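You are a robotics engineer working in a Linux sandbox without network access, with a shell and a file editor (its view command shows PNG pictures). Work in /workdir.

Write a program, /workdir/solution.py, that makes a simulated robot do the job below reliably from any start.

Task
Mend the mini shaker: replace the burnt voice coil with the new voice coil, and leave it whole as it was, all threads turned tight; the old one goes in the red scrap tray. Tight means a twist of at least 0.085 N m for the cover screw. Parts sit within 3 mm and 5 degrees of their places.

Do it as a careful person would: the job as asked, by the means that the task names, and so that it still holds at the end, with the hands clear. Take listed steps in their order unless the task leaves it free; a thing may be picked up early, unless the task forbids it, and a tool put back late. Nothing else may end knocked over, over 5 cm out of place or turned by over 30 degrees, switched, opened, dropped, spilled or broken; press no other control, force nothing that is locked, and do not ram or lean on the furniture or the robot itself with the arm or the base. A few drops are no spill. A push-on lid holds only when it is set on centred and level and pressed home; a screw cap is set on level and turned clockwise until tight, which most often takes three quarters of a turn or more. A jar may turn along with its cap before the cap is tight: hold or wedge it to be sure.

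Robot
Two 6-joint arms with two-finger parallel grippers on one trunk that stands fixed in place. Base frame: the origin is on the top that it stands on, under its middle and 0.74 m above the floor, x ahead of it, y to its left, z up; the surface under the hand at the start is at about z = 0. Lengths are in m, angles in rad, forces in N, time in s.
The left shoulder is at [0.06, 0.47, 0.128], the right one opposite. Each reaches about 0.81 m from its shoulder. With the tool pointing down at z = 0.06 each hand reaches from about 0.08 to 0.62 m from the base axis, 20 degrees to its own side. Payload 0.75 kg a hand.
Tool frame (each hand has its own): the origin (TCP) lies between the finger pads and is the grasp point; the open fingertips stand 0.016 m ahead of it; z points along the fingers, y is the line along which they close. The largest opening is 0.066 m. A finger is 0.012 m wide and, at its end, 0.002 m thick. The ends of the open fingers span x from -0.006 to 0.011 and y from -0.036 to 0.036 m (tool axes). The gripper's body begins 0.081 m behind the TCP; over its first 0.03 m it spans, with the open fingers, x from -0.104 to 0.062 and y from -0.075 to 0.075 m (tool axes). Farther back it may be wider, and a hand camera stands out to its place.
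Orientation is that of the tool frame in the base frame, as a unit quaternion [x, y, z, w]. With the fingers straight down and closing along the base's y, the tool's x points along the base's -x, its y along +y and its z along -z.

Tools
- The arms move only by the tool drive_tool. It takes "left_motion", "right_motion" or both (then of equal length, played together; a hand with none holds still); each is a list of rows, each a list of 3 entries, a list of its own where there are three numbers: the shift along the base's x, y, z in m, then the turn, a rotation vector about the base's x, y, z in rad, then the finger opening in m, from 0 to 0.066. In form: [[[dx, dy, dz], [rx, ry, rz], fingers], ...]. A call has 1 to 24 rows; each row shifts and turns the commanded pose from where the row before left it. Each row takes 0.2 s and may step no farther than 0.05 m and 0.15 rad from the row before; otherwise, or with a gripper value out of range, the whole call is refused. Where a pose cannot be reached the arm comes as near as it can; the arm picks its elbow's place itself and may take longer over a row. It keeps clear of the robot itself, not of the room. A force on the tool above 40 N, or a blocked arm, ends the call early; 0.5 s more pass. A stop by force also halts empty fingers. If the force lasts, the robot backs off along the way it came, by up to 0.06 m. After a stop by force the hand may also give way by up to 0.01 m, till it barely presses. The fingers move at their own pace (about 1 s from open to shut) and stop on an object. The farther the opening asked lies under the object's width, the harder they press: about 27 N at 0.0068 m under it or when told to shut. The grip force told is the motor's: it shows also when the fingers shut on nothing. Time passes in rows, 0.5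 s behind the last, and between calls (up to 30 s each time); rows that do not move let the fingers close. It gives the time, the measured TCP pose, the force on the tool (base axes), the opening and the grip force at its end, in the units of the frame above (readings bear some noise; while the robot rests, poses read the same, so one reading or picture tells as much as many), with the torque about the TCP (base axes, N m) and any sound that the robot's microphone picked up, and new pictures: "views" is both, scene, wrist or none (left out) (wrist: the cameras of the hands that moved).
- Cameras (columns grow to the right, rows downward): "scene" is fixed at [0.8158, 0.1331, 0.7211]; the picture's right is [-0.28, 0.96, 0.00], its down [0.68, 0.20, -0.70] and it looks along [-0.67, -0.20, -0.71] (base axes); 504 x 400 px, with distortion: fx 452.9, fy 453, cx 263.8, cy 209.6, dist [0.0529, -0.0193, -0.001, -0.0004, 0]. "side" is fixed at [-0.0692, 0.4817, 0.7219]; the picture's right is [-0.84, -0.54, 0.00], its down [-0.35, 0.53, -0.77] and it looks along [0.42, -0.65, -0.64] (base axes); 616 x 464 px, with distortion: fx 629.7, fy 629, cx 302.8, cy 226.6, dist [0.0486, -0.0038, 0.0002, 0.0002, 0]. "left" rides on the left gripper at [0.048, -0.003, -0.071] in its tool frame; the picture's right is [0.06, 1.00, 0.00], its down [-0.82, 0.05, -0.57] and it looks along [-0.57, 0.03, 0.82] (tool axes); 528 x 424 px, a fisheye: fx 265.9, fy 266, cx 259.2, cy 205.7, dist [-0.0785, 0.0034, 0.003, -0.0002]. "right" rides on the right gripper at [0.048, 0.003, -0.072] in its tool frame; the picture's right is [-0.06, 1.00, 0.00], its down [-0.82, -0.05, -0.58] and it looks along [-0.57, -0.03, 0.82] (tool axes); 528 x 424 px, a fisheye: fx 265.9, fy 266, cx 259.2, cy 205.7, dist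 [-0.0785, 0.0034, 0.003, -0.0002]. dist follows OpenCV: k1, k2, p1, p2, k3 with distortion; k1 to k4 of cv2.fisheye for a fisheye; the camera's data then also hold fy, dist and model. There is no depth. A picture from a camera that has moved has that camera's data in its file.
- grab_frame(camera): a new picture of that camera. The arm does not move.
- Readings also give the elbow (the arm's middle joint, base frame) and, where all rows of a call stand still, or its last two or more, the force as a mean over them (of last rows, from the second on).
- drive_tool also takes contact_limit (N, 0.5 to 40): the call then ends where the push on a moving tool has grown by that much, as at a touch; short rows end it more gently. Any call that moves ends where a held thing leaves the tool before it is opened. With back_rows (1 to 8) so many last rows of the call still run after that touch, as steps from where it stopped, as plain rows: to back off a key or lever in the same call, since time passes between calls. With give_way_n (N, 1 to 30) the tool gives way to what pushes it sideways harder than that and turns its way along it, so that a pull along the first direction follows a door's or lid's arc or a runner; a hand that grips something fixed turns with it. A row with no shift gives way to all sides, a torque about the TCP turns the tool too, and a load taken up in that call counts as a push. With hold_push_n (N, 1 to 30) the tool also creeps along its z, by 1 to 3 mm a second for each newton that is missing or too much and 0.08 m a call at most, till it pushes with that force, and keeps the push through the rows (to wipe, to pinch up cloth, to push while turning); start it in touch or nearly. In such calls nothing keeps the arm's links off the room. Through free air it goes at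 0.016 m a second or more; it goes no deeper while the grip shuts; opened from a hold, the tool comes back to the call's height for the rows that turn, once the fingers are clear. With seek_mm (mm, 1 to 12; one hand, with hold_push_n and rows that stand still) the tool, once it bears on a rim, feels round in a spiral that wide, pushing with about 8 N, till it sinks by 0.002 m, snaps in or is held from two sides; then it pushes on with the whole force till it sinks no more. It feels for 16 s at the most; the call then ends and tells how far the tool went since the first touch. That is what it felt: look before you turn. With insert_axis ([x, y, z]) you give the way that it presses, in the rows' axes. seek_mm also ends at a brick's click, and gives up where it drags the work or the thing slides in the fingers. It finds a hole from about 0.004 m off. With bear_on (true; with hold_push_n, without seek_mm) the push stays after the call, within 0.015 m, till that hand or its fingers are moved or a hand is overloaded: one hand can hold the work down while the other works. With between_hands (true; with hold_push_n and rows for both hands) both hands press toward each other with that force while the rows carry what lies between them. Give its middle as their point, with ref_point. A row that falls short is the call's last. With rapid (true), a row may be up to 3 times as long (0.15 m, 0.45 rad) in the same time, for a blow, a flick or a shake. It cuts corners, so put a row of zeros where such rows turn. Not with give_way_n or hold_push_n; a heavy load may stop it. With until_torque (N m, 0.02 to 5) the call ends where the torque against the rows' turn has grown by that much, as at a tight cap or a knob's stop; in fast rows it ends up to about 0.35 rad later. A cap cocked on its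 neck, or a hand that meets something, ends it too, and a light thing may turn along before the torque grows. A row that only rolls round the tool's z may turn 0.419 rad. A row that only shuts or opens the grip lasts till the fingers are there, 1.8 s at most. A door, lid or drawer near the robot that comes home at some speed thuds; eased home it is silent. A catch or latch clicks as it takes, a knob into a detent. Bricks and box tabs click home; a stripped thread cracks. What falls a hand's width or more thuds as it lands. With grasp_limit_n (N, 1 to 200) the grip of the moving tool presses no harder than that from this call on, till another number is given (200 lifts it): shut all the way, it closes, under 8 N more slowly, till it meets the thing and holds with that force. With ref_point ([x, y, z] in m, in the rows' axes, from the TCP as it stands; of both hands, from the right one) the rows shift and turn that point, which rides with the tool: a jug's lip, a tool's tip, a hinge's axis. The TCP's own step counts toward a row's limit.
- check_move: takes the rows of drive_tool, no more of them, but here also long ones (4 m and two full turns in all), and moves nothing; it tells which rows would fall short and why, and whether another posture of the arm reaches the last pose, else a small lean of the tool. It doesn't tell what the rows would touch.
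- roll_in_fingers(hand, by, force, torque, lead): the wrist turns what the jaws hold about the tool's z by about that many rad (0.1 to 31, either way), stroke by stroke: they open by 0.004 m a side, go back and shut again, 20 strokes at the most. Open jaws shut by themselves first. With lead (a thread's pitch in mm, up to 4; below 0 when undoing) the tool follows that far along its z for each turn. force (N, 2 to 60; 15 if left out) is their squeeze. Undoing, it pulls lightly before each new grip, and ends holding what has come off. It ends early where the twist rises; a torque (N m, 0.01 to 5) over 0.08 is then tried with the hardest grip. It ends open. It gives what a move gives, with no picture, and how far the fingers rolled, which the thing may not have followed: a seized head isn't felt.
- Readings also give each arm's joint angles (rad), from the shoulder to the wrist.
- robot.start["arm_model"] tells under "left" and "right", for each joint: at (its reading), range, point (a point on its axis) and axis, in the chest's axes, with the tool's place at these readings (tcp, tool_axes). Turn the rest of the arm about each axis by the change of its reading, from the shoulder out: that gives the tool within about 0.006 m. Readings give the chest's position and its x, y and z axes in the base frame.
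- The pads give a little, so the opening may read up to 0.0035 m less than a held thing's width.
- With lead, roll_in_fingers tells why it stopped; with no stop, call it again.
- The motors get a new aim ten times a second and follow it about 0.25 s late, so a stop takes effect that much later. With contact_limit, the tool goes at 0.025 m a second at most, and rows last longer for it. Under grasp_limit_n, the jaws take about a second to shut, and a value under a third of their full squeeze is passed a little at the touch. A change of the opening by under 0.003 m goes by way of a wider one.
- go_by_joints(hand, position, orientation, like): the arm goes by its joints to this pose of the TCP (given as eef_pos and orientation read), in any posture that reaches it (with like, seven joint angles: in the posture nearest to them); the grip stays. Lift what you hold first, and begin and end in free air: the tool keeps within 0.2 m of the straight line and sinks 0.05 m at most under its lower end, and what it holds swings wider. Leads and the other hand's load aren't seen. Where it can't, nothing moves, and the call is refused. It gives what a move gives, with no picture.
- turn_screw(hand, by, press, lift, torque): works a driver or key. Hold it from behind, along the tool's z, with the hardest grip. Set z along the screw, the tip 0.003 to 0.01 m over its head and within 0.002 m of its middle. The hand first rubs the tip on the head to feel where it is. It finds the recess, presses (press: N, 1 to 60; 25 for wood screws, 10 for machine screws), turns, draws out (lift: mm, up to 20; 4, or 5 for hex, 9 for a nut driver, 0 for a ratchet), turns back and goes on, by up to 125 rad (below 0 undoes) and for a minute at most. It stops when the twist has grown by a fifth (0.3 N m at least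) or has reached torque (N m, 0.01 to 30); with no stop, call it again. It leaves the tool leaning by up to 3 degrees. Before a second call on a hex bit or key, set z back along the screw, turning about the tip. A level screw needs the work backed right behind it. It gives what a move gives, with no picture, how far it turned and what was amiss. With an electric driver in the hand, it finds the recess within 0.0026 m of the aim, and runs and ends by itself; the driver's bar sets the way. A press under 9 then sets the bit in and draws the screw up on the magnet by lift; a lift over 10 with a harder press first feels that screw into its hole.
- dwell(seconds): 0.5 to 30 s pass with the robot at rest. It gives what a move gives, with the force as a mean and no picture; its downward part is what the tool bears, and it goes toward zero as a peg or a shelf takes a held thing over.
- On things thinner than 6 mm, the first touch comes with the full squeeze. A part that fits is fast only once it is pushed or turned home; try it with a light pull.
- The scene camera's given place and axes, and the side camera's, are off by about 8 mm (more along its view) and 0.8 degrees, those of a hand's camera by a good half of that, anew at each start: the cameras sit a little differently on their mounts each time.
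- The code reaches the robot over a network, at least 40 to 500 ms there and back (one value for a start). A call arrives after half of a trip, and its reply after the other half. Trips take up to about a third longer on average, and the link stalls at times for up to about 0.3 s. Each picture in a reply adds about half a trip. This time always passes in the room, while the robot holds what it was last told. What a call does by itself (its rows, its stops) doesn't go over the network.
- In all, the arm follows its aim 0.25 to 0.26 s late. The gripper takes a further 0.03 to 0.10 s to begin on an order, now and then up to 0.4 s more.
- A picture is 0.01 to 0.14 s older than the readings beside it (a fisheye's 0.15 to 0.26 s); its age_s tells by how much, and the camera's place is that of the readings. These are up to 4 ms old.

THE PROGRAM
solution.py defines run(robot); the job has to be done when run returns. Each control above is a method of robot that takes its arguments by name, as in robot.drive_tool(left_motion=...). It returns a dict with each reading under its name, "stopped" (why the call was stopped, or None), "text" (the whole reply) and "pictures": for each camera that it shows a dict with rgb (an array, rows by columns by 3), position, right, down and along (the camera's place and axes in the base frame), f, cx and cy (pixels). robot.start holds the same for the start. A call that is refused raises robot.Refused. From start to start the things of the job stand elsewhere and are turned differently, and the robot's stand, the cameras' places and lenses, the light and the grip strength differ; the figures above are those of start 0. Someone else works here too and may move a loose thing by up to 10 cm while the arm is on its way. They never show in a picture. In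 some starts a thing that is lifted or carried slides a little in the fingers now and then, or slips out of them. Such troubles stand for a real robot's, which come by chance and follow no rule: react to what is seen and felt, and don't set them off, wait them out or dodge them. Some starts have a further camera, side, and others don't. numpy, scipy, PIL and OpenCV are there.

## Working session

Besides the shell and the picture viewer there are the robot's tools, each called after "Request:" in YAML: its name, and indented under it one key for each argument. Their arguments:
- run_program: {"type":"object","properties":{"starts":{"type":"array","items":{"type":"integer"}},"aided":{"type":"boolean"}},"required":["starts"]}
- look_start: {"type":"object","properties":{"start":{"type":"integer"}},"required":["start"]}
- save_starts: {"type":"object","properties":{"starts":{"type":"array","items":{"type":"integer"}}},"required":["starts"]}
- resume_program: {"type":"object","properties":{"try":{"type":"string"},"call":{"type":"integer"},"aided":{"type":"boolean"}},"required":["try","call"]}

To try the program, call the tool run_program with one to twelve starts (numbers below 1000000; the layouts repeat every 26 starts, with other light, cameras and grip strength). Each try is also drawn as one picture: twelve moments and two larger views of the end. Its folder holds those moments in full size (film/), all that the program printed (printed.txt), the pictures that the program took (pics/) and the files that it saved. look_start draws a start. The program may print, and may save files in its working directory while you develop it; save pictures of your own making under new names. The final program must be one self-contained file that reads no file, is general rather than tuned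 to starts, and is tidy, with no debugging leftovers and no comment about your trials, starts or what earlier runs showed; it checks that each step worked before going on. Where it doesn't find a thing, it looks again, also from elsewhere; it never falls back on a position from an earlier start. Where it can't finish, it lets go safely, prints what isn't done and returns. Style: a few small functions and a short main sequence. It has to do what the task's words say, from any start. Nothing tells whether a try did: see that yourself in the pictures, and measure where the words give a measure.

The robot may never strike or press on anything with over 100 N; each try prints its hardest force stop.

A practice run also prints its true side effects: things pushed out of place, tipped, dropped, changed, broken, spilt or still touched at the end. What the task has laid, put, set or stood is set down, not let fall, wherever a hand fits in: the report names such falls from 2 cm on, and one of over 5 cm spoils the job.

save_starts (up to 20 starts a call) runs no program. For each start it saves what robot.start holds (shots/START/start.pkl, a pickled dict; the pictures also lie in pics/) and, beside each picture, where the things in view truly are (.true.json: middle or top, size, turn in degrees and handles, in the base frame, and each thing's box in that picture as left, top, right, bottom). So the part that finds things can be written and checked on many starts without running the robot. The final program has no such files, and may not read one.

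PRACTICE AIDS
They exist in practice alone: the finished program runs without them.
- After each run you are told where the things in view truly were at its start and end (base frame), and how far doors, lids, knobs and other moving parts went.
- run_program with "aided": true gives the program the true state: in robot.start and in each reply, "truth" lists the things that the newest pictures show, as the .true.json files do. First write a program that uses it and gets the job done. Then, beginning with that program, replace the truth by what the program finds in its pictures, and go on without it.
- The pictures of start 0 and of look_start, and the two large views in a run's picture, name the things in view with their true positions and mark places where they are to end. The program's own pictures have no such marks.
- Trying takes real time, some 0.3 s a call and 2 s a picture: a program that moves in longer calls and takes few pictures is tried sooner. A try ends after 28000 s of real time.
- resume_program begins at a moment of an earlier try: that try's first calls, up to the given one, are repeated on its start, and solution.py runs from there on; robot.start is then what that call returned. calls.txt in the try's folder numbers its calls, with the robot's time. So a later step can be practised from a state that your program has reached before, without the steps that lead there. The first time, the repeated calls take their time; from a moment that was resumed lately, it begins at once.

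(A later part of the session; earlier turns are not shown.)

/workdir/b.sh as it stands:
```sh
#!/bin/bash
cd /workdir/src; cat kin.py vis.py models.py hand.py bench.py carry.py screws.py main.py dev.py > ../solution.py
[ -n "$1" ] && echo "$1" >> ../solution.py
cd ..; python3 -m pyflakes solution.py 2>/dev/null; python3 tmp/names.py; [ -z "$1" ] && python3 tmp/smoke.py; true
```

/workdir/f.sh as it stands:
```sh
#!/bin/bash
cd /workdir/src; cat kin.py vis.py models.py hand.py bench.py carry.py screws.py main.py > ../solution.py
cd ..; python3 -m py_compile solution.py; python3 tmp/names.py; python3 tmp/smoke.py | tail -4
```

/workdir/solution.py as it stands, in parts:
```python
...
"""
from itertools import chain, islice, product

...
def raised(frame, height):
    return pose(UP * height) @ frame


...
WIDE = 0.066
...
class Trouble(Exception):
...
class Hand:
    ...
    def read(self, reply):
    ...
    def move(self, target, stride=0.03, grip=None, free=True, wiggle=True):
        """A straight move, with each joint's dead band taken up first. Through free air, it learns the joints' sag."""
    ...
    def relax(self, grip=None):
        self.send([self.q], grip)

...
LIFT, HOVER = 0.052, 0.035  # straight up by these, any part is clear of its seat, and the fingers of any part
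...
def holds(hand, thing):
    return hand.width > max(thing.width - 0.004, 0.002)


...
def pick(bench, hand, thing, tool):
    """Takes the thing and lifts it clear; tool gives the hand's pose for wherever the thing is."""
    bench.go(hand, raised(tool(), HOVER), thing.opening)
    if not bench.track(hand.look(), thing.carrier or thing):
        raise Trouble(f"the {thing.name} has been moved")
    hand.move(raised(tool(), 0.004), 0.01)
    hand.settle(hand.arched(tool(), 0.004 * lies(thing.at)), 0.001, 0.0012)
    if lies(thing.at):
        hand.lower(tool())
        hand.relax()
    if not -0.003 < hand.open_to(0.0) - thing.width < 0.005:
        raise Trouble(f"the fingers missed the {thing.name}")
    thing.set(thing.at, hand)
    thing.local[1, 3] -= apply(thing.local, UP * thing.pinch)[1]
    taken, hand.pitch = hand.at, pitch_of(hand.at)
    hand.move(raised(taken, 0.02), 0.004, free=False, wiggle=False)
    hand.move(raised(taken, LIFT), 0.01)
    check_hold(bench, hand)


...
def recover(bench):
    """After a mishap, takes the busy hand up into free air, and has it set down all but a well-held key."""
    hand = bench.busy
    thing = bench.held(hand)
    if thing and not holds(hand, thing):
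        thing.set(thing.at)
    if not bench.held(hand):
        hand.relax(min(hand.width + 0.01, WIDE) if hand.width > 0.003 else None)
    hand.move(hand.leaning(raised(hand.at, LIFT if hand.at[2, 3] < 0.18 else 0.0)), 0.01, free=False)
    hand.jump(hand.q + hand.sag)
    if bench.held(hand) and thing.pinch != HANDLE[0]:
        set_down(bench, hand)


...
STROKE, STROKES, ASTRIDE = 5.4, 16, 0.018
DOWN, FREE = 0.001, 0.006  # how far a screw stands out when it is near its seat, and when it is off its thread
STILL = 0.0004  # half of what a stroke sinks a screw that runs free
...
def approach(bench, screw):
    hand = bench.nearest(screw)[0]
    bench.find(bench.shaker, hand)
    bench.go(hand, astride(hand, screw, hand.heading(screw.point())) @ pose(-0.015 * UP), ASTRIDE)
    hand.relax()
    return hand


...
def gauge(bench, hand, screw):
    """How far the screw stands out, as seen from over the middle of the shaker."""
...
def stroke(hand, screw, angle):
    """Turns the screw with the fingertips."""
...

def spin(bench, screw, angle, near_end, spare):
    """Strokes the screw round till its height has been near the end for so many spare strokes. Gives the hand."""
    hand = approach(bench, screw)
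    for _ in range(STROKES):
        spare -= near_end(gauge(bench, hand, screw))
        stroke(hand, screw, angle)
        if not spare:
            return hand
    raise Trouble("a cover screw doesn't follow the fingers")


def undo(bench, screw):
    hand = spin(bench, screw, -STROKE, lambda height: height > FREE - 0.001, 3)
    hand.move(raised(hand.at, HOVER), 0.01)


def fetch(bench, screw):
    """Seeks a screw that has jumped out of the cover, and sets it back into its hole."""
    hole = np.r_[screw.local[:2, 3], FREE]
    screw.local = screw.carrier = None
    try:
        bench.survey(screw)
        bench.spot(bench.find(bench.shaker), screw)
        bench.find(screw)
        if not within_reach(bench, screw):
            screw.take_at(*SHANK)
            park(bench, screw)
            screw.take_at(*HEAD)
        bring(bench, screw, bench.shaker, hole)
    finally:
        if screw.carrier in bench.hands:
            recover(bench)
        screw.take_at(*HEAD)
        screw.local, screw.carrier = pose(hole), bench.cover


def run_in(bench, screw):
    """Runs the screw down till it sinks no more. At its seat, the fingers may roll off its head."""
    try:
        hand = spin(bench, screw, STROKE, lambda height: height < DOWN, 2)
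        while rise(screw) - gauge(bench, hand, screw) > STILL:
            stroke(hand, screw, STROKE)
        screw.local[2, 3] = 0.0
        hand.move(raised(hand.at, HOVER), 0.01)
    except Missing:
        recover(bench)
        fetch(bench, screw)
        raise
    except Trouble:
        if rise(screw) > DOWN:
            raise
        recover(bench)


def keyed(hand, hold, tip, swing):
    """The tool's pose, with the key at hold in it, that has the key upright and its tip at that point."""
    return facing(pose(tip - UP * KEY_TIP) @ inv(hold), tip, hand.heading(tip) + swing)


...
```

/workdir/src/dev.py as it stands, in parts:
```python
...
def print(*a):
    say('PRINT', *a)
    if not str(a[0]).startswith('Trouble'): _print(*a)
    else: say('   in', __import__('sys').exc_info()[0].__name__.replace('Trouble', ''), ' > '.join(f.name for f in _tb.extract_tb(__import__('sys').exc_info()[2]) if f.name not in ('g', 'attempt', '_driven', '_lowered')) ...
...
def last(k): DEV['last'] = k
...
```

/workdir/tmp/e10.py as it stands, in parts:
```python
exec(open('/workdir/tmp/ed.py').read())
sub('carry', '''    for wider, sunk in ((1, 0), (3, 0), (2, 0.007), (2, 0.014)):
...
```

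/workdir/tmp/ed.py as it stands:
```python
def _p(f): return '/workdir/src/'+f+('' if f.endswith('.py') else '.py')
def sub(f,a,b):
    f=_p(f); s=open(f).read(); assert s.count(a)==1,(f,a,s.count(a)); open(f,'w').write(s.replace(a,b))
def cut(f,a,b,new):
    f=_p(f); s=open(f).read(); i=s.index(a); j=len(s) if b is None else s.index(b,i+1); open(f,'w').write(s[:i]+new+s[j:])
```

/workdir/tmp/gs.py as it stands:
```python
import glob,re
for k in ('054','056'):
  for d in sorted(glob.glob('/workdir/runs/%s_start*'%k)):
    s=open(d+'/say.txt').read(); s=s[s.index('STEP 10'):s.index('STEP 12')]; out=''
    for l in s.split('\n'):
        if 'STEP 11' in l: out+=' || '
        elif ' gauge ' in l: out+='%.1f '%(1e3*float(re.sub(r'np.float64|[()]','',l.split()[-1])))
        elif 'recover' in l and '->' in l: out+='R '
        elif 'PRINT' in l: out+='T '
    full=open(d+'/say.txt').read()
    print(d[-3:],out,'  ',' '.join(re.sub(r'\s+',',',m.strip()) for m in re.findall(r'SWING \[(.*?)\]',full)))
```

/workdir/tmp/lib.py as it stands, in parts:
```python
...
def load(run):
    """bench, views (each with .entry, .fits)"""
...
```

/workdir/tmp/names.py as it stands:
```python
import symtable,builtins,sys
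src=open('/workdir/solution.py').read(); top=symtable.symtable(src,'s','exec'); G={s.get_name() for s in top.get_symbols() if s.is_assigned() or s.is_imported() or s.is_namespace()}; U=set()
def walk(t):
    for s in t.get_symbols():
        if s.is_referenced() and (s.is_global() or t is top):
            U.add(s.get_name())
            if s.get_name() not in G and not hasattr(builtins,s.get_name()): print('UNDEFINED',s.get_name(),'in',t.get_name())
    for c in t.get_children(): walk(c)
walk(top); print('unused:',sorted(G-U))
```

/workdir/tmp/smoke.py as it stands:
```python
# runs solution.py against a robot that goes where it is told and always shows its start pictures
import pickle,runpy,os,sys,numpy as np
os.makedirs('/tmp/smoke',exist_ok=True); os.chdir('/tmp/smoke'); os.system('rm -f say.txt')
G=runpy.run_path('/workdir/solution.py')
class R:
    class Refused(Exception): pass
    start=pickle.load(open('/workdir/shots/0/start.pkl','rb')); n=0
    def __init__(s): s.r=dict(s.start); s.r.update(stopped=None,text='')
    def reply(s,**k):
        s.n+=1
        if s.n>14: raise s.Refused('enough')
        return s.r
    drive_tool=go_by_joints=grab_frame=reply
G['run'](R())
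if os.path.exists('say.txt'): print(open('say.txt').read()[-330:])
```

Request:
run_program:
  starts: [181,183,184,186,196,198,199,200,202,204]
  aided: true

```text
start 181: the program ran to its end; ended at 1357 s after 801 calls; force stops 0; side effects: none; picture: runs/057_start181/film.png
truly, at the start (base frame, m): mini shaker body middle [0.192, -0.129, 0.038], turned -66.0 degrees; new voice coil middle [0.326, -0.095, 0.031], turned -146.0 degrees; flexure ring middle [0.192, -0.129, 0.072], turned -66.0 degrees; shaker cover middle [0.192, -0.129, 0.079], turned -66.0 degrees; cover screw middle [0.174, -0.088, 0.07], turned -66.0 degrees; cover screw middle [0.209, -0.169, 0.07], turned -66.0 degrees; burnt voice coil middle [0.192, -0.129, 0.074], turned -66.0 degrees; red scrap tray top [0.334, 0.115, 0.004], turned -131.0 degrees; blue shop towel middle [0.3, 0.488, 0.016], its own corners [[0.311, 0.526, 0.001], [0.379, 0.483, 0.019], [0.353, 0.504, 0.019], [0.178, 0.534, 0.001]], 29% lying open; t-handle hex key middle [0.336, -0.381, 0.059], turned 7.0 degrees; red shop towel middle [0.57, 0.356, 0.023], its own corners [[0.642, 0.344, 0.011], [0.627, 0.274, 0.001], [0.598, 0.299, 0.02], [0.526, 0.456, 0.001]], 21% lying open; spares board middle [0.311, -0.344, 0.02], turned -83.0 degrees; red plug middle [0.169, -0.522, 0.007], turned 90.0 degrees; red scrap tray middle [0.334, 0.115, 0.015], turned -131.0 degrees; red lead middle [0.412, -0.52, 0.003]; yellow plug middle [0.169, -0.546, 0.007], turned 90.0 degrees
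truly, at the end (base frame, m): mini shaker body middle [0.189, -0.136, 0.038], turned -71.0 degrees; new voice coil middle [0.19, -0.136, 0.074], turned -134.0 degrees; flexure ring middle [0.19, -0.136, 0.072], turned -70.0 degrees; shaker cover middle [0.189, -0.136, 0.079], turned -70.0 degrees; cover screw middle [0.175, -0.094, 0.07], turned 86.0 degrees; cover screw middle [0.204, -0.177, 0.07], turned 62.0 degrees; burnt voice coil middle [0.335, 0.113, 0.035], turned -39.0 degrees; red scrap tray top [0.334, 0.115, 0.004], turned -131.0 degrees; t-handle hex key middle [0.336, -0.381, 0.059], turned 7.0 degrees; red plug middle [0.169, -0.522, 0.007], turned 90.0 degrees; blue shop towel middle [0.3, 0.488, 0.016], its own corners [[0.311, 0.526, 0.001], [0.379, 0.483, 0.019], [0.353, 0.504, 0.019], [0.178, 0.534, 0.001]], 29% lying open; spares board middle [0.31, -0.344, 0.02], turned -83.0 degrees; yellow plug middle [0.169, -0.546, 0.007], turned 90.0 degrees; green plug middle [0.169, -0.57, 0.007], turned 90.0 degrees; blue plug middle [0.169, -0.59, 0.007], turned -90.0 degrees; white plug middle [0.169, -0.618, 0.007], turned 90.0 degrees
The shaker is mended.

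start 183: the program ran to its end; ended at 1570 s after 809 calls; force stops 0; side effects: none; picture: runs/057_start183/film.png
truly, at the start (base frame, m): mini shaker body middle [0.32, -0.047, 0.038], turned -74.0 degrees; new voice coil middle [0.219, -0.269, 0.031], turned -129.0 degrees; flexure ring middle [0.32, -0.047, 0.072], turned -74.0 degrees; shaker cover middle [0.32, -0.047, 0.079], turned -74.0 degrees; cover screw middle [0.309, -0.004, 0.07], turned -74.0 degrees; cover screw middle [0.332, -0.089, 0.07], turned -74.0 degrees; burnt voice coil middle [0.32, -0.047, 0.074], turned -74.0 degrees; red scrap tray top [0.416, 0.288, 0.004], turned -73.0 degrees; t-handle hex key middle [0.386, -0.364, 0.059], turned -23.0 degrees; red scrap tray middle [0.416, 0.288, 0.015], turned -73.0 degrees; spares board middle [0.383, -0.32, 0.02], turned -113.0 degrees; shaker leaflet middle [0.626, 0.029, 0.133], turned -90.0 degrees; blue shop towel middle [0.35, 0.488, 0.016], its own corners [[0.361, 0.526, 0.001], [0.429, 0.482, 0.019], [0.403, 0.503, 0.019], [0.229, 0.534, 0.001]], 29% lying open; red shop towel middle [0.62, 0.356, 0.023], its own corners [[0.692, 0.344, 0.011], [0.677, 0.274, 0.001], [0.648, 0.299, 0.02], [0.576, 0.455, 0.001]], 21% lying open; orange t-shirt middle [0.621, -0.377, 0.03], its own corners (two of the hem, then the upper outer ends) [[0.589, -0.388, 0.009], [0.614, -0.395, 0.001], [0.679, -0.463, 0.001], [0.594, -0.277, 0.002]], the middle of its top edge [0.664, -0.36, 0.002], 22% lying open
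truly, at the end (base frame, m): mini shaker body middle [0.32, -0.044, 0.038], turned -75.0 degrees; new voice coil middle [0.321, -0.045, 0.074], turned -124.0 degrees; flexure ring middle [0.32, -0.044, 0.072], turned -75.0 degrees; shaker cover middle [0.32, -0.044, 0.079], turned -75.0 degrees; cover screw middle [0.309, -0.002, 0.07], turned 34.0 degrees; cover screw middle [0.332, -0.087, 0.07], turned 91.0 degrees; burnt voice coil middle [0.418, 0.291, 0.035], turned -38.0 degrees; red scrap tray top [0.416, 0.288, 0.004], turned -73.0 degrees; t-handle hex key middle [0.387, -0.364, 0.059], turned -22.0 degrees; red plug middle [0.219, -0.522, 0.007], turned 90.0 degrees; yellow plug middle [0.219, -0.546, 0.007], turned 90.0 degrees; green plug middle [0.219, -0.57, 0.007], turned 90.0 degrees; blue shop towel middle [0.35, 0.488, 0.016], its own corners [[0.361, 0.526, 0.001], [0.429, 0.482, 0.019], [0.403, 0.503, 0.019], [0.229, 0.534, 0.001]], 29% lying open; blue plug middle [0.219, -0.59, 0.007], turned -90.0 degrees; spares board middle [0.383, -0.32, 0.02], turned -113.0 degrees; white plug middle [0.219, -0.618, 0.007], turned 90.0 degrees
The shaker is mended.

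start 184: the program ran to its end; ended at 1806 s after 1251 calls; force stops 0; side effects: none; picture: runs/057_start184/film.png
truly, at the start (base frame, m): mini shaker body middle [0.306, -0.099, 0.038], turned -134.0 degrees; new voice coil middle [0.218, -0.283, 0.012], turned 170.0 degrees; flexure ring middle [0.306, -0.099, 0.072], turned -134.0 degrees; shaker cover middle [0.306, -0.099, 0.079], turned -134.0 degrees; cover screw middle [0.337, -0.067, 0.07], turned -134.0 degrees; cover screw middle [0.276, -0.131, 0.07], turned -134.0 degrees; burnt voice coil middle [0.306, -0.099, 0.074], turned -134.0 degrees; red scrap tray top [0.342, 0.258, 0.004], turned -86.0 degrees; t-handle hex key middle [0.379, -0.379, 0.059], turned 4.0 degrees; shaker leaflet middle [0.58, -0.046, 0.133], turned -88.0 degrees; red scrap tray middle [0.342, 0.258, 0.015], turned -86.0 degrees; spares board middle [0.357, -0.34, 0.02], turned -86.0 degrees; red shop towel middle [0.62, 0.306, 0.023], its own corners [[0.692, 0.294, 0.011], [0.677, 0.224, 0.001], [0.648, 0.249, 0.02], [0.576, 0.405, 0.001]], 21% lying open; blue shop towel middle [0.35, 0.438, 0.016], its own corners [[0.361, 0.476, 0.001], [0.429, 0.432, 0.019], [0.403, 0.453, 0.019], [0.229, 0.484, 0.001]], 29% lying open
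truly, at the end (base frame, m): mini shaker body middle [0.308, -0.097, 0.038], turned -132.0 degrees; new voice coil middle [0.308, -0.098, 0.074], turned 133.0 degrees; flexure ring middle [0.309, -0.098, 0.072], turned -133.0 degrees; shaker cover middle [0.309, -0.097, 0.079], turned -132.0 degrees; cover screw middle [0.338, -0.065, 0.07], turned -17.0 degrees; cover screw middle [0.279, -0.13, 0.07], turned 0.0 degrees; burnt voice coil middle [0.343, 0.257, 0.035], turned -105.0 degrees; red scrap tray top [0.342, 0.258, 0.004], turned -86.0 degrees; t-handle hex key middle [0.378, -0.379, 0.059], turned 4.0 degrees; blue shop towel middle [0.35, 0.438, 0.016], its own corners [[0.361, 0.476, 0.001], [0.429, 0.432, 0.019], [0.403, 0.453, 0.019], [0.229, 0.484, 0.001]], 29% lying open; spares board middle [0.357, -0.34, 0.02], turned -87.0 degrees; red plug middle [0.219, -0.572, 0.007], turned 90.0 degrees; yellow plug middle [0.219, -0.596, 0.007], turned 90.0 degrees; red scrap tray middle [0.342, 0.258, 0.015], turned -86.0 degrees; green plug middle [0.219, -0.62, 0.007], turned 90.0 degrees; blue plug middle [0.219, -0.64, 0.007], turned -90.0 degrees
The shaker is mended.

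start 186: the program ran to its end; ended at 1361 s after 801 calls; force stops 0; side effects: none; picture: runs/057_start186/film.png
truly, at the start (base frame, m): mini shaker body middle [0.286, -0.109, 0.038], turned -123.0 degrees; new voice coil middle [0.375, -0.261, 0.031], turned -23.0 degrees; flexure ring middle [0.286, -0.109, 0.072], turned -123.0 degrees; shaker cover middle [0.286, -0.109, 0.079], turned -123.0 degrees; cover screw middle [0.31, -0.072, 0.07], turned -123.0 degrees; cover screw middle [0.262, -0.146, 0.07], turned -123.0 degrees; burnt voice coil middle [0.286, -0.109, 0.074], turned -123.0 degrees; red scrap tray top [0.365, 0.165, 0.004], turned -121.0 degrees; t-handle hex key middle [0.376, -0.424, 0.059], turned 14.0 degrees; spares board middle [0.347, -0.39, 0.02], turned -76.0 degrees; red scrap tray middle [0.365, 0.165, 0.015], turned -121.0 degrees; shaker leaflet middle [0.587, -0.033, 0.133], turned -82.0 degrees; orange t-shirt middle [0.621, -0.427, 0.03], its own corners (two of the hem, then the upper outer ends) [[0.589, -0.438, 0.009], [0.614, -0.445, 0.001], [0.679, -0.513, 0.001], [0.594, -0.327, 0.002]], the middle of its top edge [0.664, -0.41, 0.002], 22% lying open; red lead middle [0.462, -0.571, 0.003]; yellow lead middle [0.462, -0.595, 0.003]; red plug middle [0.219, -0.572, 0.007], turned 90.0 degrees
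truly, at the end (base frame, m): mini shaker body middle [0.286, -0.11, 0.038], turned -123.0 degrees; new voice coil middle [0.285, -0.111, 0.074], turned 1.0 degrees; flexure ring middle [0.285, -0.111, 0.072], turned -123.0 degrees; shaker cover middle [0.286, -0.11, 0.079], turned -123.0 degrees; cover screw middle [0.31, -0.073, 0.07], turned -66.0 degrees; cover screw middle [0.262, -0.147, 0.07], turned 8.0 degrees; burnt voice coil middle [0.366, 0.162, 0.035], turned -95.0 degrees; red scrap tray top [0.365, 0.165, 0.004], turned -121.0 degrees; t-handle hex key middle [0.374, -0.424, 0.059], turned 13.0 degrees; blue shop towel middle [0.35, 0.438, 0.016], its own corners [[0.361, 0.476, 0.001], [0.429, 0.432, 0.019], [0.403, 0.453, 0.019], [0.229, 0.484, 0.001]], 29% lying open; spares board middle [0.347, -0.39, 0.02], turned -76.0 degrees; red plug middle [0.219, -0.572, 0.007], turned 90.0 degrees; yellow plug middle [0.219, -0.596, 0.007], turned 90.0 degrees; green plug middle [0.219, -0.62, 0.007], turned 90.0 degrees; blue plug middle [0.219, -0.64, 0.007], turned -90.0 degrees; white plug middle [0.219, -0.668, 0.007], turned 90.0 degrees
The shaker is mended.

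start 196: the program ran to its end; ended at 1282 s after 810 calls; force stops 0; side effects: none; picture: runs/057_start196/film.png
truly, at the start (base frame, m): mini shaker body middle [0.292, 0.062, 0.038], turned -55.0 degrees; new voice coil middle [0.304, -0.184, 0.031], turned 146.0 degrees; flexure ring middle [0.292, 0.062, 0.072], turned -55.0 degrees; shaker cover middle [0.292, 0.062, 0.079], turned -55.0 degrees; cover screw middle [0.267, 0.098, 0.07], turned -55.0 degrees; cover screw middle [0.318, 0.026, 0.07], turned -55.0 degrees; burnt voice coil middle [0.292, 0.062, 0.074], turned -55.0 degrees; red scrap tray top [0.353, 0.246, 0.004], turned -86.0 degrees; blue shop towel middle [0.35, 0.438, 0.016], its own corners [[0.361, 0.476, 0.001], [0.429, 0.432, 0.019], [0.403, 0.453, 0.019], [0.229, 0.484, 0.001]], 29% lying open; red scrap tray middle [0.353, 0.246, 0.015], turned -86.0 degrees; shaker leaflet middle [0.591, -0.053, 0.133], turned -84.0 degrees; red shop towel middle [0.62, 0.306, 0.023], its own corners [[0.692, 0.294, 0.011], [0.677, 0.224, 0.001], [0.648, 0.249, 0.02], [0.576, 0.405, 0.001]], 21% lying open; t-handle hex key middle [0.359, -0.421, 0.059], turned 17.0 degrees; spares board middle [0.329, -0.388, 0.02], turned -73.0 degrees
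truly, at the end (base frame, m): mini shaker body middle [0.292, 0.063, 0.038], turned -55.0 degrees; new voice coil middle [0.293, 0.062, 0.074], turned 79.0 degrees; flexure ring middle [0.293, 0.062, 0.072], turned -54.0 degrees; shaker cover middle [0.292, 0.062, 0.079], turned -55.0 degrees; cover screw middle [0.267, 0.099, 0.07], turned 17.0 degrees; cover screw middle [0.317, 0.026, 0.07], turned 56.0 degrees; burnt voice coil middle [0.354, 0.244, 0.035], turned -26.0 degrees; red scrap tray top [0.353, 0.246, 0.004], turned -86.0 degrees; t-handle hex key middle [0.359, -0.421, 0.059], turned 16.0 degrees; spares board middle [0.329, -0.388, 0.02], turned -74.0 degrees; blue shop towel middle [0.35, 0.438, 0.016], its own corners [[0.361, 0.476, 0.001], [0.429, 0.432, 0.019], [0.403, 0.453, 0.019], [0.229, 0.484, 0.001]], 29% lying open; red plug middle [0.219, -0.572, 0.007], turned 90.0 degrees; yellow plug middle [0.219, -0.596, 0.007], turned 90.0 degrees; red scrap tray middle [0.353, 0.246, 0.015], turned -86.0 degrees; green plug middle [0.219, -0.62, 0.007], turned 90.0 degrees; blue plug middle [0.219, -0.64, 0.007], turned -90.0 degrees
The shaker is mended.

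start 198: the program ran to its end; ended at 1214 s after 793 calls; force stops 0; side effects: none; picture: runs/057_start198/film.png
truly, at the start (base frame, m): mini shaker body middle [0.214, 0.053, 0.038], turned -140.0 degrees; new voice coil middle [0.216, -0.22, 0.031], turned 170.0 degrees; flexure ring middle [0.214, 0.053, 0.072], turned -140.0 degrees; shaker cover middle [0.214, 0.053, 0.079], turned -140.0 degrees; cover screw middle [0.248, 0.081, 0.07], turned -140.0 degrees; cover screw middle [0.18, 0.024, 0.07], turned -140.0 degrees; burnt voice coil middle [0.214, 0.053, 0.074], turned -140.0 degrees; red scrap tray top [0.325, 0.249, 0.004], turned -97.0 degrees; shaker leaflet middle [0.542, 0.004, 0.133], turned -91.0 degrees; red scrap tray middle [0.325, 0.249, 0.015], turned -97.0 degrees; blue shop towel middle [0.3, 0.438, 0.016], its own corners [[0.311, 0.476, 0.001], [0.379, 0.433, 0.019], [0.353, 0.453, 0.019], [0.179, 0.484, 0.001]], 29% lying open; red shop towel middle [0.57, 0.306, 0.023], its own corners [[0.642, 0.294, 0.011], [0.627, 0.224, 0.001], [0.598, 0.249, 0.02], [0.526, 0.405, 0.001]], 21% lying open; spares board middle [0.329, -0.388, 0.02], turned -118.0 degrees; t-handle hex key middle [0.328, -0.433, 0.059], turned -28.0 degrees
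truly, at the end (base frame, m): mini shaker body middle [0.209, 0.059, 0.038], turned -149.0 degrees; new voice coil middle [0.209, 0.059, 0.074], turned 177.0 degrees; flexure ring middle [0.209, 0.06, 0.072], turned -149.0 degrees; shaker cover middle [0.209, 0.059, 0.079], turned -149.0 degrees; cover screw middle [0.247, 0.082, 0.07], turned -41.0 degrees; cover screw middle [0.171, 0.036, 0.07], turned -39.0 degrees; burnt voice coil middle [0.327, 0.248, 0.035], turned -113.0 degrees; red scrap tray top [0.325, 0.249, 0.004], turned -97.0 degrees; t-handle hex key middle [0.332, -0.432, 0.059], turned -27.0 degrees; blue shop towel middle [0.3, 0.438, 0.016], its own corners [[0.311, 0.476, 0.001], [0.379, 0.433, 0.019], [0.353, 0.453, 0.019], [0.179, 0.484, 0.001]], 29% lying open; spares board middle [0.332, -0.387, 0.02], turned -117.0 degrees; red plug middle [0.169, -0.572, 0.007], turned 90.0 degrees; red scrap tray middle [0.325, 0.249, 0.015], turned -97.0 degrees; yellow plug middle [0.169, -0.596, 0.007], turned 90.0 degrees; green plug middle [0.169, -0.62, 0.007], turned 90.0 degrees; blue plug middle [0.169, -0.64, 0.007], turned -90.0 degrees
The shaker is mended.

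start 199: the program ran to its end; ended at 1842 s after 1139 calls; force stops 0; side effects: none; picture: runs/057_start199/film.png
truly, at the start (base frame, m): mini shaker body middle [0.291, -0.087, 0.038], turned -93.0 degrees; new voice coil middle [0.433, -0.319, 0.031], turned 120.0 degrees; flexure ring middle [0.291, -0.087, 0.072], turned -93.0 degrees; shaker cover middle [0.291, -0.087, 0.079], turned -93.0 degrees; cover screw middle [0.293, -0.043, 0.07], turned -93.0 degrees; cover screw middle [0.289, -0.131, 0.07], turned -93.0 degrees; burnt voice coil middle [0.291, -0.087, 0.074], turned -93.0 degrees; red scrap tray top [0.378, 0.216, 0.004], turned -95.0 degrees; red scrap tray middle [0.378, 0.216, 0.015], turned -95.0 degrees; t-handle hex key middle [0.336, -0.439, 0.059], turned -13.0 degrees; spares board middle [0.326, -0.395, 0.02], turned -103.0 degrees; shaker leaflet middle [0.584, -0.004, 0.133], turned -85.0 degrees; blue shop towel middle [0.35, 0.438, 0.016], its own corners [[0.361, 0.476, 0.001], [0.429, 0.432, 0.019], [0.403, 0.453, 0.019], [0.229, 0.484, 0.001]], 29% lying open; red shop towel middle [0.62, 0.306, 0.023], its own corners [[0.692, 0.294, 0.011], [0.677, 0.224, 0.001], [0.648, 0.249, 0.02], [0.576, 0.405, 0.001]], 21% lying open; orange t-shirt middle [0.621, -0.427, 0.03], its own corners (two of the hem, then the upper outer ends) [[0.589, -0.438, 0.009], [0.614, -0.445, 0.001], [0.679, -0.513, 0.001], [0.594, -0.327, 0.002]], the middle of its top edge [0.664, -0.41, 0.002], 22% lying open
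truly, at the end (base frame, m): mini shaker body middle [0.291, -0.078, 0.038], turned -92.0 degrees; new voice coil middle [0.291, -0.077, 0.074], turned 165.0 degrees; shaker cover middle [0.291, -0.078, 0.079], turned -92.0 degrees; cover screw middle [0.293, -0.034, 0.07], turned 90.0 degrees; cover screw middle [0.289, -0.122, 0.07], turned 117.0 degrees; burnt voice coil middle [0.38, 0.216, 0.035], turned -57.0 degrees; red scrap tray top [0.378, 0.216, 0.004], turned -95.0 degrees; t-handle hex key middle [0.336, -0.439, 0.059], turned -12.0 degrees; spares board middle [0.326, -0.395, 0.02], turned -104.0 degrees; blue shop towel middle [0.35, 0.438, 0.016], its own corners [[0.361, 0.476, 0.001], [0.429, 0.432, 0.019], [0.403, 0.453, 0.019], [0.229, 0.484, 0.001]], 29% lying open; red plug middle [0.219, -0.572, 0.007], turned 90.0 degrees; yellow plug middle [0.219, -0.596, 0.007], turned 90.0 degrees; green plug middle [0.219, -0.62, 0.007], turned 90.0 degrees; blue plug middle [0.219, -0.64, 0.007], turned -90.0 degrees; red scrap tray middle [0.378, 0.216, 0.015], turned -95.0 degrees; white plug middle [0.219, -0.668, 0.007], turned 90.0 degrees
The shaker is mended.

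start 200: the program ran to its end; ended at 1364 s after 793 calls; force stops 0; side effects: none; picture: runs/057_start200/film.png
truly, at the start (base frame, m): mini shaker body middle [0.394, -0.131, 0.038], turned -113.0 degrees; new voice coil middle [0.276, 0.032, 0.031], turned 0.0 degrees; flexure ring middle [0.394, -0.131, 0.072], turned -113.0 degrees; shaker cover middle [0.394, -0.131, 0.079], turned -113.0 degrees; cover screw middle [0.411, -0.09, 0.07], turned -113.0 degrees; cover screw middle [0.377, -0.171, 0.07], turned -113.0 degrees; burnt voice coil middle [0.394, -0.131, 0.074], turned -113.0 degrees; red scrap tray top [0.39, 0.211, 0.004], turned -91.0 degrees; red scrap tray middle [0.39, 0.211, 0.015], turned -91.0 degrees; t-handle hex key middle [0.401, -0.368, 0.059], turned 5.0 degrees; shaker leaflet middle [0.603, -0.033, 0.133], turned -88.0 degrees; spares board middle [0.377, -0.329, 0.02], turned -85.0 degrees; blue shop towel middle [0.35, 0.438, 0.016], its own corners [[0.361, 0.476, 0.001], [0.429, 0.432, 0.019], [0.403, 0.453, 0.019], [0.229, 0.484, 0.001]], 29% lying open; red shop towel middle [0.62, 0.306, 0.023], its own corners [[0.692, 0.294, 0.011], [0.677, 0.224, 0.001], [0.648, 0.249, 0.02], [0.576, 0.405, 0.001]], 21% lying open
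truly, at the end (base frame, m): mini shaker body middle [0.393, -0.132, 0.038], turned -114.0 degrees; new voice coil middle [0.394, -0.132, 0.074], turned -29.0 degrees; flexure ring middle [0.394, -0.132, 0.072], turned -114.0 degrees; shaker cover middle [0.394, -0.131, 0.079], turned -114.0 degrees; cover screw middle [0.411, -0.091, 0.07], turned 127.0 degrees; cover screw middle [0.376, -0.172, 0.07], turned -1.0 degrees; burnt voice coil middle [0.394, 0.211, 0.035], turned -42.0 degrees; red scrap tray top [0.39, 0.211, 0.004], turned -91.0 degrees; t-handle hex key middle [0.402, -0.368, 0.059], turned 5.0 degrees; blue shop towel middle [0.35, 0.438, 0.016], its own corners [[0.361, 0.476, 0.001], [0.429, 0.432, 0.019], [0.403, 0.453, 0.019], [0.229, 0.484, 0.001]], 29% lying open; red plug middle [0.219, -0.572, 0.007], turned 90.0 degrees; spares board middle [0.378, -0.329, 0.02], turned -85.0 degrees; yellow plug middle [0.219, -0.596, 0.007], turned 90.0 degrees; green plug middle [0.219, -0.62, 0.007], turned 90.0 degrees; blue plug middle [0.219, -0.64, 0.007], turned -90.0 degrees; red scrap tray middle [0.39, 0.211, 0.015], turned -91.0 degrees
The shaker is mended.

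start 202: the program ran to its end; ended at 1732 s after 990 calls; force stops 0; side effects: none; picture: runs/057_start202/film.png
truly, at the start (base frame, m): mini shaker body middle [0.279, -0.042, 0.038], turned -117.0 degrees; new voice coil middle [0.296, -0.345, 0.039], turned 61.0 degrees; flexure ring middle [0.279, -0.042, 0.072], turned -117.0 degrees; shaker cover middle [0.279, -0.042, 0.079], turned -117.0 degrees; cover screw middle [0.299, -0.003, 0.07], turned -117.0 degrees; cover screw middle [0.259, -0.081, 0.07], turned -117.0 degrees; burnt voice coil middle [0.279, -0.042, 0.074], turned -117.0 degrees; red scrap tray top [0.352, 0.203, 0.004], turned -115.0 degrees; red scrap tray middle [0.352, 0.203, 0.015], turned -115.0 degrees; shaker leaflet middle [0.617, -0.054, 0.133], turned -91.0 degrees; t-handle hex key middle [0.37, -0.405, 0.059], turned 0.0 degrees; spares board middle [0.35, -0.365, 0.02], turned -90.0 degrees; blue shop towel middle [0.35, 0.438, 0.016], its own corners [[0.361, 0.476, 0.001], [0.429, 0.432, 0.019], [0.403, 0.453, 0.019], [0.229, 0.484, 0.001]], 29% lying open; red shop towel middle [0.62, 0.306, 0.023], its own corners [[0.692, 0.294, 0.011], [0.677, 0.224, 0.001], [0.648, 0.249, 0.02], [0.576, 0.405, 0.001]], 21% lying open
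truly, at the end (base frame, m): mini shaker body middle [0.28, -0.045, 0.038], turned -123.0 degrees; new voice coil middle [0.28, -0.046, 0.074], turned 92.0 degrees; flexure ring middle [0.28, -0.046, 0.072], turned -122.0 degrees; shaker cover middle [0.281, -0.045, 0.079], turned -123.0 degrees; cover screw middle [0.304, -0.008, 0.07], turned 61.0 degrees; cover screw middle [0.257, -0.082, 0.07], turned 39.0 degrees; burnt voice coil middle [0.354, 0.202, 0.035], turned -85.0 degrees; red scrap tray top [0.352, 0.202, 0.004], turned -115.0 degrees; t-handle hex key middle [0.37, -0.404, 0.059], turned 1.0 degrees; blue shop towel middle [0.35, 0.438, 0.016], its own corners [[0.361, 0.476, 0.001], [0.429, 0.432, 0.019], [0.403, 0.453, 0.019], [0.229, 0.484, 0.001]], 29% lying open; spares board middle [0.351, -0.365, 0.02], turned -89.0 degrees; red plug middle [0.219, -0.572, 0.007], turned 90.0 degrees; yellow plug middle [0.219, -0.596, 0.007], turned 90.0 degrees; green plug middle [0.219, -0.62, 0.007], turned 90.0 degrees; blue plug middle [0.219, -0.64, 0.007], turned -90.0 degrees; red scrap tray middle [0.352, 0.202, 0.015], turned -115.0 degrees
The shaker is mended.

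start 204: the program ran to its end; ended at 1232 s after 807 calls; force stops 0; side effects: none; picture: runs/057_start204/film.png
truly, at the start (base frame, m): mini shaker body middle [0.216, -0.008, 0.038], turned -49.0 degrees; new voice coil middle [0.171, -0.324, 0.031], turned -127.0 degrees; flexure ring middle [0.216, -0.008, 0.072], turned -49.0 degrees; shaker cover middle [0.216, -0.008, 0.079], turned -49.0 degrees; cover screw middle [0.187, 0.025, 0.07], turned -49.0 degrees; cover screw middle [0.245, -0.041, 0.07], turned -49.0 degrees; burnt voice coil middle [0.216, -0.008, 0.074], turned -49.0 degrees; red scrap tray top [0.361, 0.217, 0.004], turned -81.0 degrees; red scrap tray middle [0.361, 0.217, 0.015], turned -81.0 degrees; shaker leaflet middle [0.56, -0.092, 0.133], turned -91.0 degrees; blue shop towel middle [0.3, 0.438, 0.016], its own corners [[0.311, 0.476, 0.001], [0.379, 0.433, 0.019], [0.353, 0.453, 0.019], [0.179, 0.484, 0.001]], 29% lying open; t-handle hex key middle [0.352, -0.364, 0.059], turned -13.0 degrees; spares board middle [0.342, -0.32, 0.02], turned -103.0 degrees; red shop towel middle [0.57, 0.306, 0.023], its own corners [[0.642, 0.294, 0.011], [0.627, 0.224, 0.001], [0.598, 0.249, 0.02], [0.526, 0.405, 0.001]], 21% lying open; orange t-shirt middle [0.571, -0.427, 0.03], its own corners (two of the hem, then the upper outer ends) [[0.539, -0.438, 0.009], [0.564, -0.445, 0.001], [0.629, -0.513, 0.001], [0.544, -0.327, 0.002]], the middle of its top edge [0.614, -0.41, 0.002], 22% lying open
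truly, at the end (base frame, m): mini shaker body middle [0.217, -0.018, 0.038], turned -59.0 degrees; new voice coil middle [0.218, -0.018, 0.074], turned -116.0 degrees; flexure ring middle [0.218, -0.017, 0.072], turned -61.0 degrees; shaker cover middle [0.217, -0.018, 0.079], turned -60.0 degrees; cover screw middle [0.195, 0.02, 0.07], turned 5.0 degrees; cover screw middle [0.239, -0.056, 0.07], turned -8.0 degrees; burnt voice coil middle [0.361, 0.216, 0.035], turned -19.0 degrees; red scrap tray top [0.361, 0.217, 0.004], turned -81.0 degrees; t-handle hex key middle [0.352, -0.364, 0.059], turned -14.0 degrees; blue shop towel middle [0.3, 0.438, 0.016], its own corners [[0.311, 0.476, 0.001], [0.379, 0.433, 0.019], [0.353, 0.453, 0.019], [0.179, 0.484, 0.001]], 29% lying open; red plug middle [0.169, -0.572, 0.007], turned 90.0 degrees; spares board middle [0.342, -0.32, 0.02], turned -103.0 degrees; yellow plug middle [0.169, -0.596, 0.007], turned 90.0 degrees; green plug middle [0.169, -0.62, 0.007], turned 90.0 degrees; blue plug middle [0.169, -0.64, 0.007], turned -90.0 degrees; red scrap tray middle [0.361, 0.217, 0.015], turned -81.0 degrees
The shaker is mended.
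```

```bash
cd /workdir; ./f.sh >/dev/null; cp solution.py final2.py; python3 tmp/tight.py 057 | cut -c1-110; sed -i "s/('054','056')/('057',)/" tmp/gs.py; python3 tmp/gs.py
```

```text
181
    617 after fingers (140, 164)
    668 SWING [0. 1.] (140, 157)
    719 SWING [-0.24  1.  ] (133, 157)
    759 after key     (133, 157)
    797 after check   (133, 157)
183
     66 Trouble: the left hand was stopped in row 3 (left hand): the held thing left the too
    640 after fingers (181, 121)
    685 SWING [0.32 1.  ] (181, 109)
    724 SWING [0.4 1. ] (166, 109)
    760 after key     (166, 109)
    805 after check   (166, 109)
184
     412 Trouble: the new coil has slipped in the fingers.
     593 Trouble: the new coil won't go into its place.
     722 Trouble: the new coil doesn't sit right.
    972 after fingers (156, 125)
    1029 SWING [0.56 1.  ] (156, 116)
    1062 SWING [0.72 0.  ] (156, 116)
    1113 SWING [-0.8  0. ] (157, 116)
    1144 SWING [0.72 0.  ] (157, 116)
    1189 SWING [-0.24  1.  ] (132, 116)
    1225 after key     (132, 116)
     1243 Trouble: the right hand was stopped in row 1 (right hand): the held thing left the t
186
    615 after fingers (143, 66)
    674 SWING [-0.32  1.  ] (143, 57)
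    710 SWING [-0.08  1.  ] (132, 57)
    758 after key     (131, 57)
    797 after check   (131, 57)
196
    599 after fingers (130, 92)
    654 SWING [-0.08  1.  ] (131, 72)
    721 SWING [-0.32  1.  ] (111, 72)
    767 after key     (111, 72)
    806 after check   (111, 72)
198
    617 after fingers (120, 117)
    673 SWING [-0.08  1.  ] (120, 108)
    716 SWING [-0.16  1.  ] (110, 108)
    753 after key     (110, 108)
    789 after check   (110, 108)
199
     218 Trouble: the cover has slipped in the fingers.
    620 after fingers (212, 96)
    683 SWING [-0.8  0. ] (212, 53)
    733 SWING [-0.8  0. ] (212, 354)
    815 SWING [-0.8  0. ] (212, 294)
    865 SWING [-0.8  0. ] (212, 236)
     867 Trouble: the key won't take hold in a cover screw.
    902 SWING [0.72 0.  ] (212, 236)
    949 SWING [-0.72  1.  ] (212, 183)
    1013 SWING [-0.8  0. ] (212, 183)
    1066 SWING [-0.16  1.  ] (210, 183)
    1099 after key     (210, 183)
     1131 Trouble: the right hand was stopped in row 1 (right hand): the held thing left the t
200
    630 after fingers (141, 247)
    675 SWING [0.16 1.  ] (141, 242)
    712 SWING [0.08 1.  ] (113, 242)
    750 after key     (113, 242)
    789 after check   (113, 241)
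202
    633 after fingers (168, 192)
    691 SWING [0.48 1.  ] (161, 192)
    819 SWING [0.72 0.  ] (161, 192)
    870 SWING [-0.8  0. ] (161, 192)
    912 SWING [-0.16  1.  ] (161, 183)
    946 after key     (161, 183)
    986 after check   (162, 184)
204
    618 after fingers (67, 79)
    687 SWING [-0.32  1.  ] (67, 65)
    728 SWING [-0.4  1. ] (52, 65)
    761 after key     (52, 65)
    803 after check   (51, 64)
181 5.5 4.9 4.0 3.2 2.3 1.5 0.7 -0.1 R  || 5.6 4.8 3.8 2.9 2.2 1.4 0.4 -0.3 -0.3     0.,1. -0.24,1.
183 2.2 4.6 3.7 2.9 1.8 1.1 0.4 -0.3 -0.5  || 6.3 5.4 4.6 3.6 2.8 1.9 1.1 0.4 0.3 R     0.32,1. 0.4,1.
184 5.0 4.5 3.7 2.8 1.9 1.2 0.1 -0.4 -0.6  || 6.2 5.4 4.6 3.8 3.0 2.0 1.4 0.9 R     0.56,1. 0.72,0. -0.8,0. 0.72,0. -0.24,1.
186 2.6 5.1 4.1 3.3 1.8 1.5 0.8 0.1 -0.2  || 2.3 4.9 2.6 2.0 2.0 1.5 0.8 0.1 -0.0     -0.32,1. -0.08,1.
196 6.4 5.5 4.7 2.0 2.0 1.7 1.1 0.4 0.1 0.2  || 3.2 4.5 3.6 2.7 1.6 0.9 0.2 -0.5 -0.5     -0.08,1. -0.32,1.
198 6.1 1.6 4.4 3.6 2.9 1.8 1.1 0.5 R  || 5.9 5.1 4.1 3.1 2.4 1.4 0.7 0.0 -0.0     -0.08,1. -0.16,1.
199 2.6 5.1 4.3 2.2 2.1 1.6 0.8 R  || 6.4 5.6 4.6 3.7 2.6 1.9 1.2 0.5 R     -0.8,0. -0.8,0. -0.8,0. -0.8,0. 0.72,0. -0.72,1. -0.8,0. -0.16,1.
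200 3.0 5.1 4.2 3.2 2.5 1.2 0.8 -0.0 -0.6 -0.6  || 6.4 5.7 4.8 1.9 3.1 2.4 1.5 0.7 R     0.16,1. 0.08,1.
202 5.4 4.7 3.9 2.5 2.2 1.3 0.5 -0.2 -0.4  || 5.8 5.2 2.5 2.9 2.3 1.8 1.0 0.4 0.3 0.2     0.48,1. 0.72,0. -0.8,0. -0.16,1.
204 6.0 5.2 4.2 3.3 1.9 1.6 0.8 0.1 -0.2  || 6.2 5.5 4.6 3.7 2.7 1.6 1.1 0.2 0.1 0.1     -0.32,1. -0.4,1.
```

```bash
cd /workdir; grep -A3 "SWING" runs/057_start199/say.txt | grep -v -E "^--|^    z" | cut -c1-130 | tail -9; grep -E "CHECK|   in " runs/057_start199/say.txt runs/057_start184/say.txt | cut -c1-190; python3 - <<'EOF'
import pickle,numpy as np
L=pickle.load(open('/workdir/runs/057_start199/log.pkl','rb'))
for e in L:
    r=e.get('reply')
    if r and 211<=e['n']<=222:
        T=r.get('truth') or []; print(e['n'],e['name'],'w %.1f'%(1e3*r.get('right_gripper_width',0)),'z %.0f'%(1e3*r.get('right_eef_pos',[0,0,0])[2]),'F',r.get('right_contact_force'),[(t['name'][:9],round(t['centre'][2]*1e3),t['tilt']) for t in T if t['name'] in('shaker cover','cover screw','mini shaker body')], r.get('stopped'))
L=pickle.load(open('/workdir/runs/057_start184/log.pkl','rb')); last=None
for e in L:
    r=e.get('reply')
    if r and 380<=e['n']<=810 and e['name']=='grab_frame':
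        for t in r.get('truth') or []:
            if t['name']=='new voice coil':
                s=(np.round(np.array(t['centre'])*1e3).astype(int).tolist(),t['tilt'])
                if last is None or np.abs(np.array(s[0])-last[0]).max()>3 or abs(s[1]-last[1])>3: print(e['n'],s,end=' | '); last=s
EOF
```

```text
[949 1535] SWING [-0.72  1.  ] from [ 0.2  0.2 -2. ] to [-0.   0.6 -3.8] 
    tw -9 -4 -7 -4 -3 -7 2 -3 3 -1 9 9 5 1 5 10 8 15 13 20 
    F  4 3 2 0 0 1 1 2 9 2 -1 6 2 -1 0 -1 -1 -3 6 1
[1013 1638] SWING [-0.8  0. ] from [-0.6  1.9 -0.3] to [-1.   2.9  1.1] 
    tw -9 -7 -6 5 2 -7 -1 5 -8 -7 -8 -4 0 -9 -10 -2 -11 -8 2 -4 -3 
    F  6 0 1 0 2 3 2 4 4 8 8 2 3 -3 4 -1 -2 -2 -2 0 -1
[1066 1722] SWING [-0.16  1.  ] from [ 0.2  2.3 -1.4] to [ 1.2  2.1 -3.4] 
    tw -7 -1 -3 -12 -8 4 -13 1 -2 -5 3 21 26 
    F  9 1 6 -1 4 3 3 -1 2 1 8 9 1
runs/057_start199/say.txt:[218 392]    in  take_off > park > <genexpr> > transfer > pick > check_hold
runs/057_start199/say.txt:[867 1408]    in  tighten
runs/057_start199/say.txt:[1099 1772] CHECK begins
runs/057_start199/say.txt:[1112 1792] CHECK stroke the right hand was stopped in row 14 (right hand): the held thing left the tool; the commanded pose is now the measured one
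runs/057_start199/say.txt:[1130 1825] CHECK stroke the fingers have lost a cover screw
runs/057_start199/say.txt:[1131 1826]    in  withdraw > recover > relax > send > drive
runs/057_start184/say.txt:[412 638]    in  bring > transfer > put > sink > check_aim > check_hold
runs/057_start184/say.txt:[593 868]    in  bring > transfer > put > sink
runs/057_start184/say.txt:[722 1044]    in  bring > transfer > put
runs/057_start184/say.txt:[1225 1767] CHECK begins
runs/057_start184/say.txt:[1242 1790] CHECK stroke the fingers have lost a cover screw
runs/057_start184/say.txt:[1243 1791]    in  withdraw > recover > relax > send > drive
211 drive_tool w 54.1 z 103 F [0.5, 0.9, 4.5] [('mini shak', 38, 0), ('shaker co', 79, 0), ('cover scr', 76, 0), ('cover scr', 76, 0)] None
212 drive_tool w 54.1 z 96 F [-0.6, -0.8, 1.9] [('mini shak', 38, 0), ('shaker co', 79, 0), ('cover scr', 76, 0), ('cover scr', 76, 0)] None
213 drive_tool w 54.1 z 97 F [6.7, 12.3, -1.2] [('mini shak', 38, 0), ('shaker co', 79, 0), ('cover scr', 76, 0), ('cover scr', 76, 0)] None
214 drive_tool w 54.1 z 97 F [1.6, 3.1, -0.9] [('mini shak', 38, 0), ('shaker co', 79, 0), ('cover scr', 76, 0), ('cover scr', 76, 0)] None
215 drive_tool w 35.4 z 97 F [2.4, 3.6, -0.4] [('mini shak', 38, 0), ('shaker co', 79, 0), ('cover scr', 76, 0), ('cover scr', 76, 0)] None
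216 drive_tool w 11.5 z 117 F [0.3, 0.8, 0.1] [('mini shak', 38, 0), ('shaker co', 79, 0), ('cover scr', 76, 0), ('cover scr', 76, 0)] None
217 drive_tool w 10.3 z 147 F [0.0, 0.9, -6.8] [('mini shak', 38, 0), ('shaker co', 109, 1), ('cover scr', 101, 1), ('cover scr', 100, 1)] None
218 grab_frame w 0.0 z 0 F None [('mini shak', 38, 0), ('shaker co', 109, 1), ('cover scr', 101, 1), ('cover scr', 100, 1)] None
219 drive_tool w 20.5 z 149 F [3.8, 7.5, 1.4] [('mini shak', 38, 0), ('shaker co', 79, 0), ('cover scr', 76, 0), ('cover scr', 76, 0)] None
220 drive_tool w 20.5 z 204 F [2.0, 2.4, -4.3] [('mini shak', 38, 0), ('shaker co', 79, 0), ('cover scr', 76, 0), ('cover scr', 76, 0)] None
221 go_by_joints w 20.5 z 205 F [-5.1, -7.9, -5.1] [('mini shak', 38, 0), ('shaker co', 79, 0), ('cover scr', 76, 0), ('cover scr', 76, 0)] None
222 drive_tool w 66.0 z 217 F [-6.4, -10.1, -5.2] [('mini shak', 38, 0), ('shaker co', 79, 0), ('cover scr', 76, 0), ('cover scr', 76, 0)] None
380 ([309, -101, 75], 7) | 394 ([309, -101, 81], 7) | 412 ([306, -99, 74], 1) | 415 ([291, -93, 129], 1) | 451 ([248, -228, 12], 102) | 473 ([249, -227, 65], 102) | 477 ([308, -102, 116], 7) | 479 ([308, -98, 91], 11) | 493 ([304, -96, 92], 3) | 495 ([303, -98, 98], 3) | 508 ([303, -98, 92], 2) | 510 ([302, -99, 98], 3) | 517 ([304, -97, 92], 3) | 519 ([304, -97, 97], 3) | 527 ([305, -96, 92], 2) | 529 ([304, -96, 98], 3) | 537 ([302, -96, 92], 3) | 539 ([303, -96, 99], 4) | 548 ([305, -97, 92], 2) | 550 ([304, -95, 97], 3) | 558 ([303, -96, 92], 3) | 560 ([302, -98, 98], 3) | 572 ([302, -98, 92], 2) | 574 ([304, -97, 98], 3) | 582 ([305, -96, 92], 3) | 584 ([302, -96, 97], 3) | 593 ([302, -95, 92], 2) | 596 ([302, -93, 145], 3) | 630 ([252, -232, 12], 102) | 652 ([257, -231, 68], 102) | 656 ([306, -103, 116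], 8) | 658 ([307, -100, 91], 10) | 672 ([306, -99, 74], 2) | 689 ([307, -100, 80], 3) | 704 ([307, -100, 74], 2) | 706 ([307, -99, 80], 2) | 719 ([307, -98, 74], 1) | 
```

```bash
cd /workdir; mkdir -p old7; cp src/*.py old7/; cat > tmp/e11.py <<'EOF'
exec(open('/workdir/tmp/ed.py').read())
sub('kin', 'from itertools import', 'from contextlib import suppress\nfrom itertools import')
sub('carry', '''    hand.move(raised(taken, LIFT), 0.01)
    check_hold''', '''    if holds(hand, thing):
        hand.move(raised(taken, LIFT), 0.01)
    check_hold''')
sub('carry', '''        hand.relax(min(hand.width + 0.01, WIDE) if hand.width > 0.003 else None)
''', '''        with suppress(Trouble):  # the robot may tell of a lost hold only now
            hand.relax(min(hand.width + 0.01, WIDE) if hand.width > 0.003 else None)
''')
cut('screws', 'def spin(', 'def fetch(', '''def undo(bench, screw):
    """Strokes the screw out till it stands off its thread, with some strokes to spare."""
    hand, spare = approach(bench, screw), 3
    for _ in range(STROKES):
        spare -= gauge(bench, hand, screw) > FREE - 0.001
        stroke(hand, screw, -STROKE)
        if not spare:
            return hand.move(raised(hand.at, HOVER), 0.01)
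    raise Trouble("a cover screw won't come out")


''')
cut('screws', 'def run_in(', 'def keyed(', '''def run_in(bench, screw):
    """Strokes the screw down till it sinks no more. At its seat the fingers may roll off its head; they then come afresh."""
    hand, heights = approach(bench, screw), [FREE, FREE]
    for _ in range(STROKES):
        try:
            heights.append(gauge(bench, hand, screw))
        except Missing:
            recover(bench)
            fetch(bench, screw)
            raise
        if max(heights[-3:]) < DOWN and heights[-2] - heights[-1] < STILL:
            screw.local[2, 3] = max(heights[-1] / 2, 0.0)
            return hand.move(raised(hand.at, HOVER), 0.01)
        try:
            stroke(hand, screw, STROKE)
        except Trouble:
            recover(bench)
            hand = approach(bench, screw)
    raise Trouble("a cover screw won't go in")


''')
EOF
python3 tmp/e11.py; ./b.sh "$(cat tmp/chk.txt)"; python3 tmp/smoke.py | tail -2 | cut -c1-100; grep -n "spin" solution.py
```

```text
unused: ['DOWEL_Y', 'by_start', 'drop_key', 'last', 'omit', 'resume', 'truth']
[30 0] END cpu 5
```

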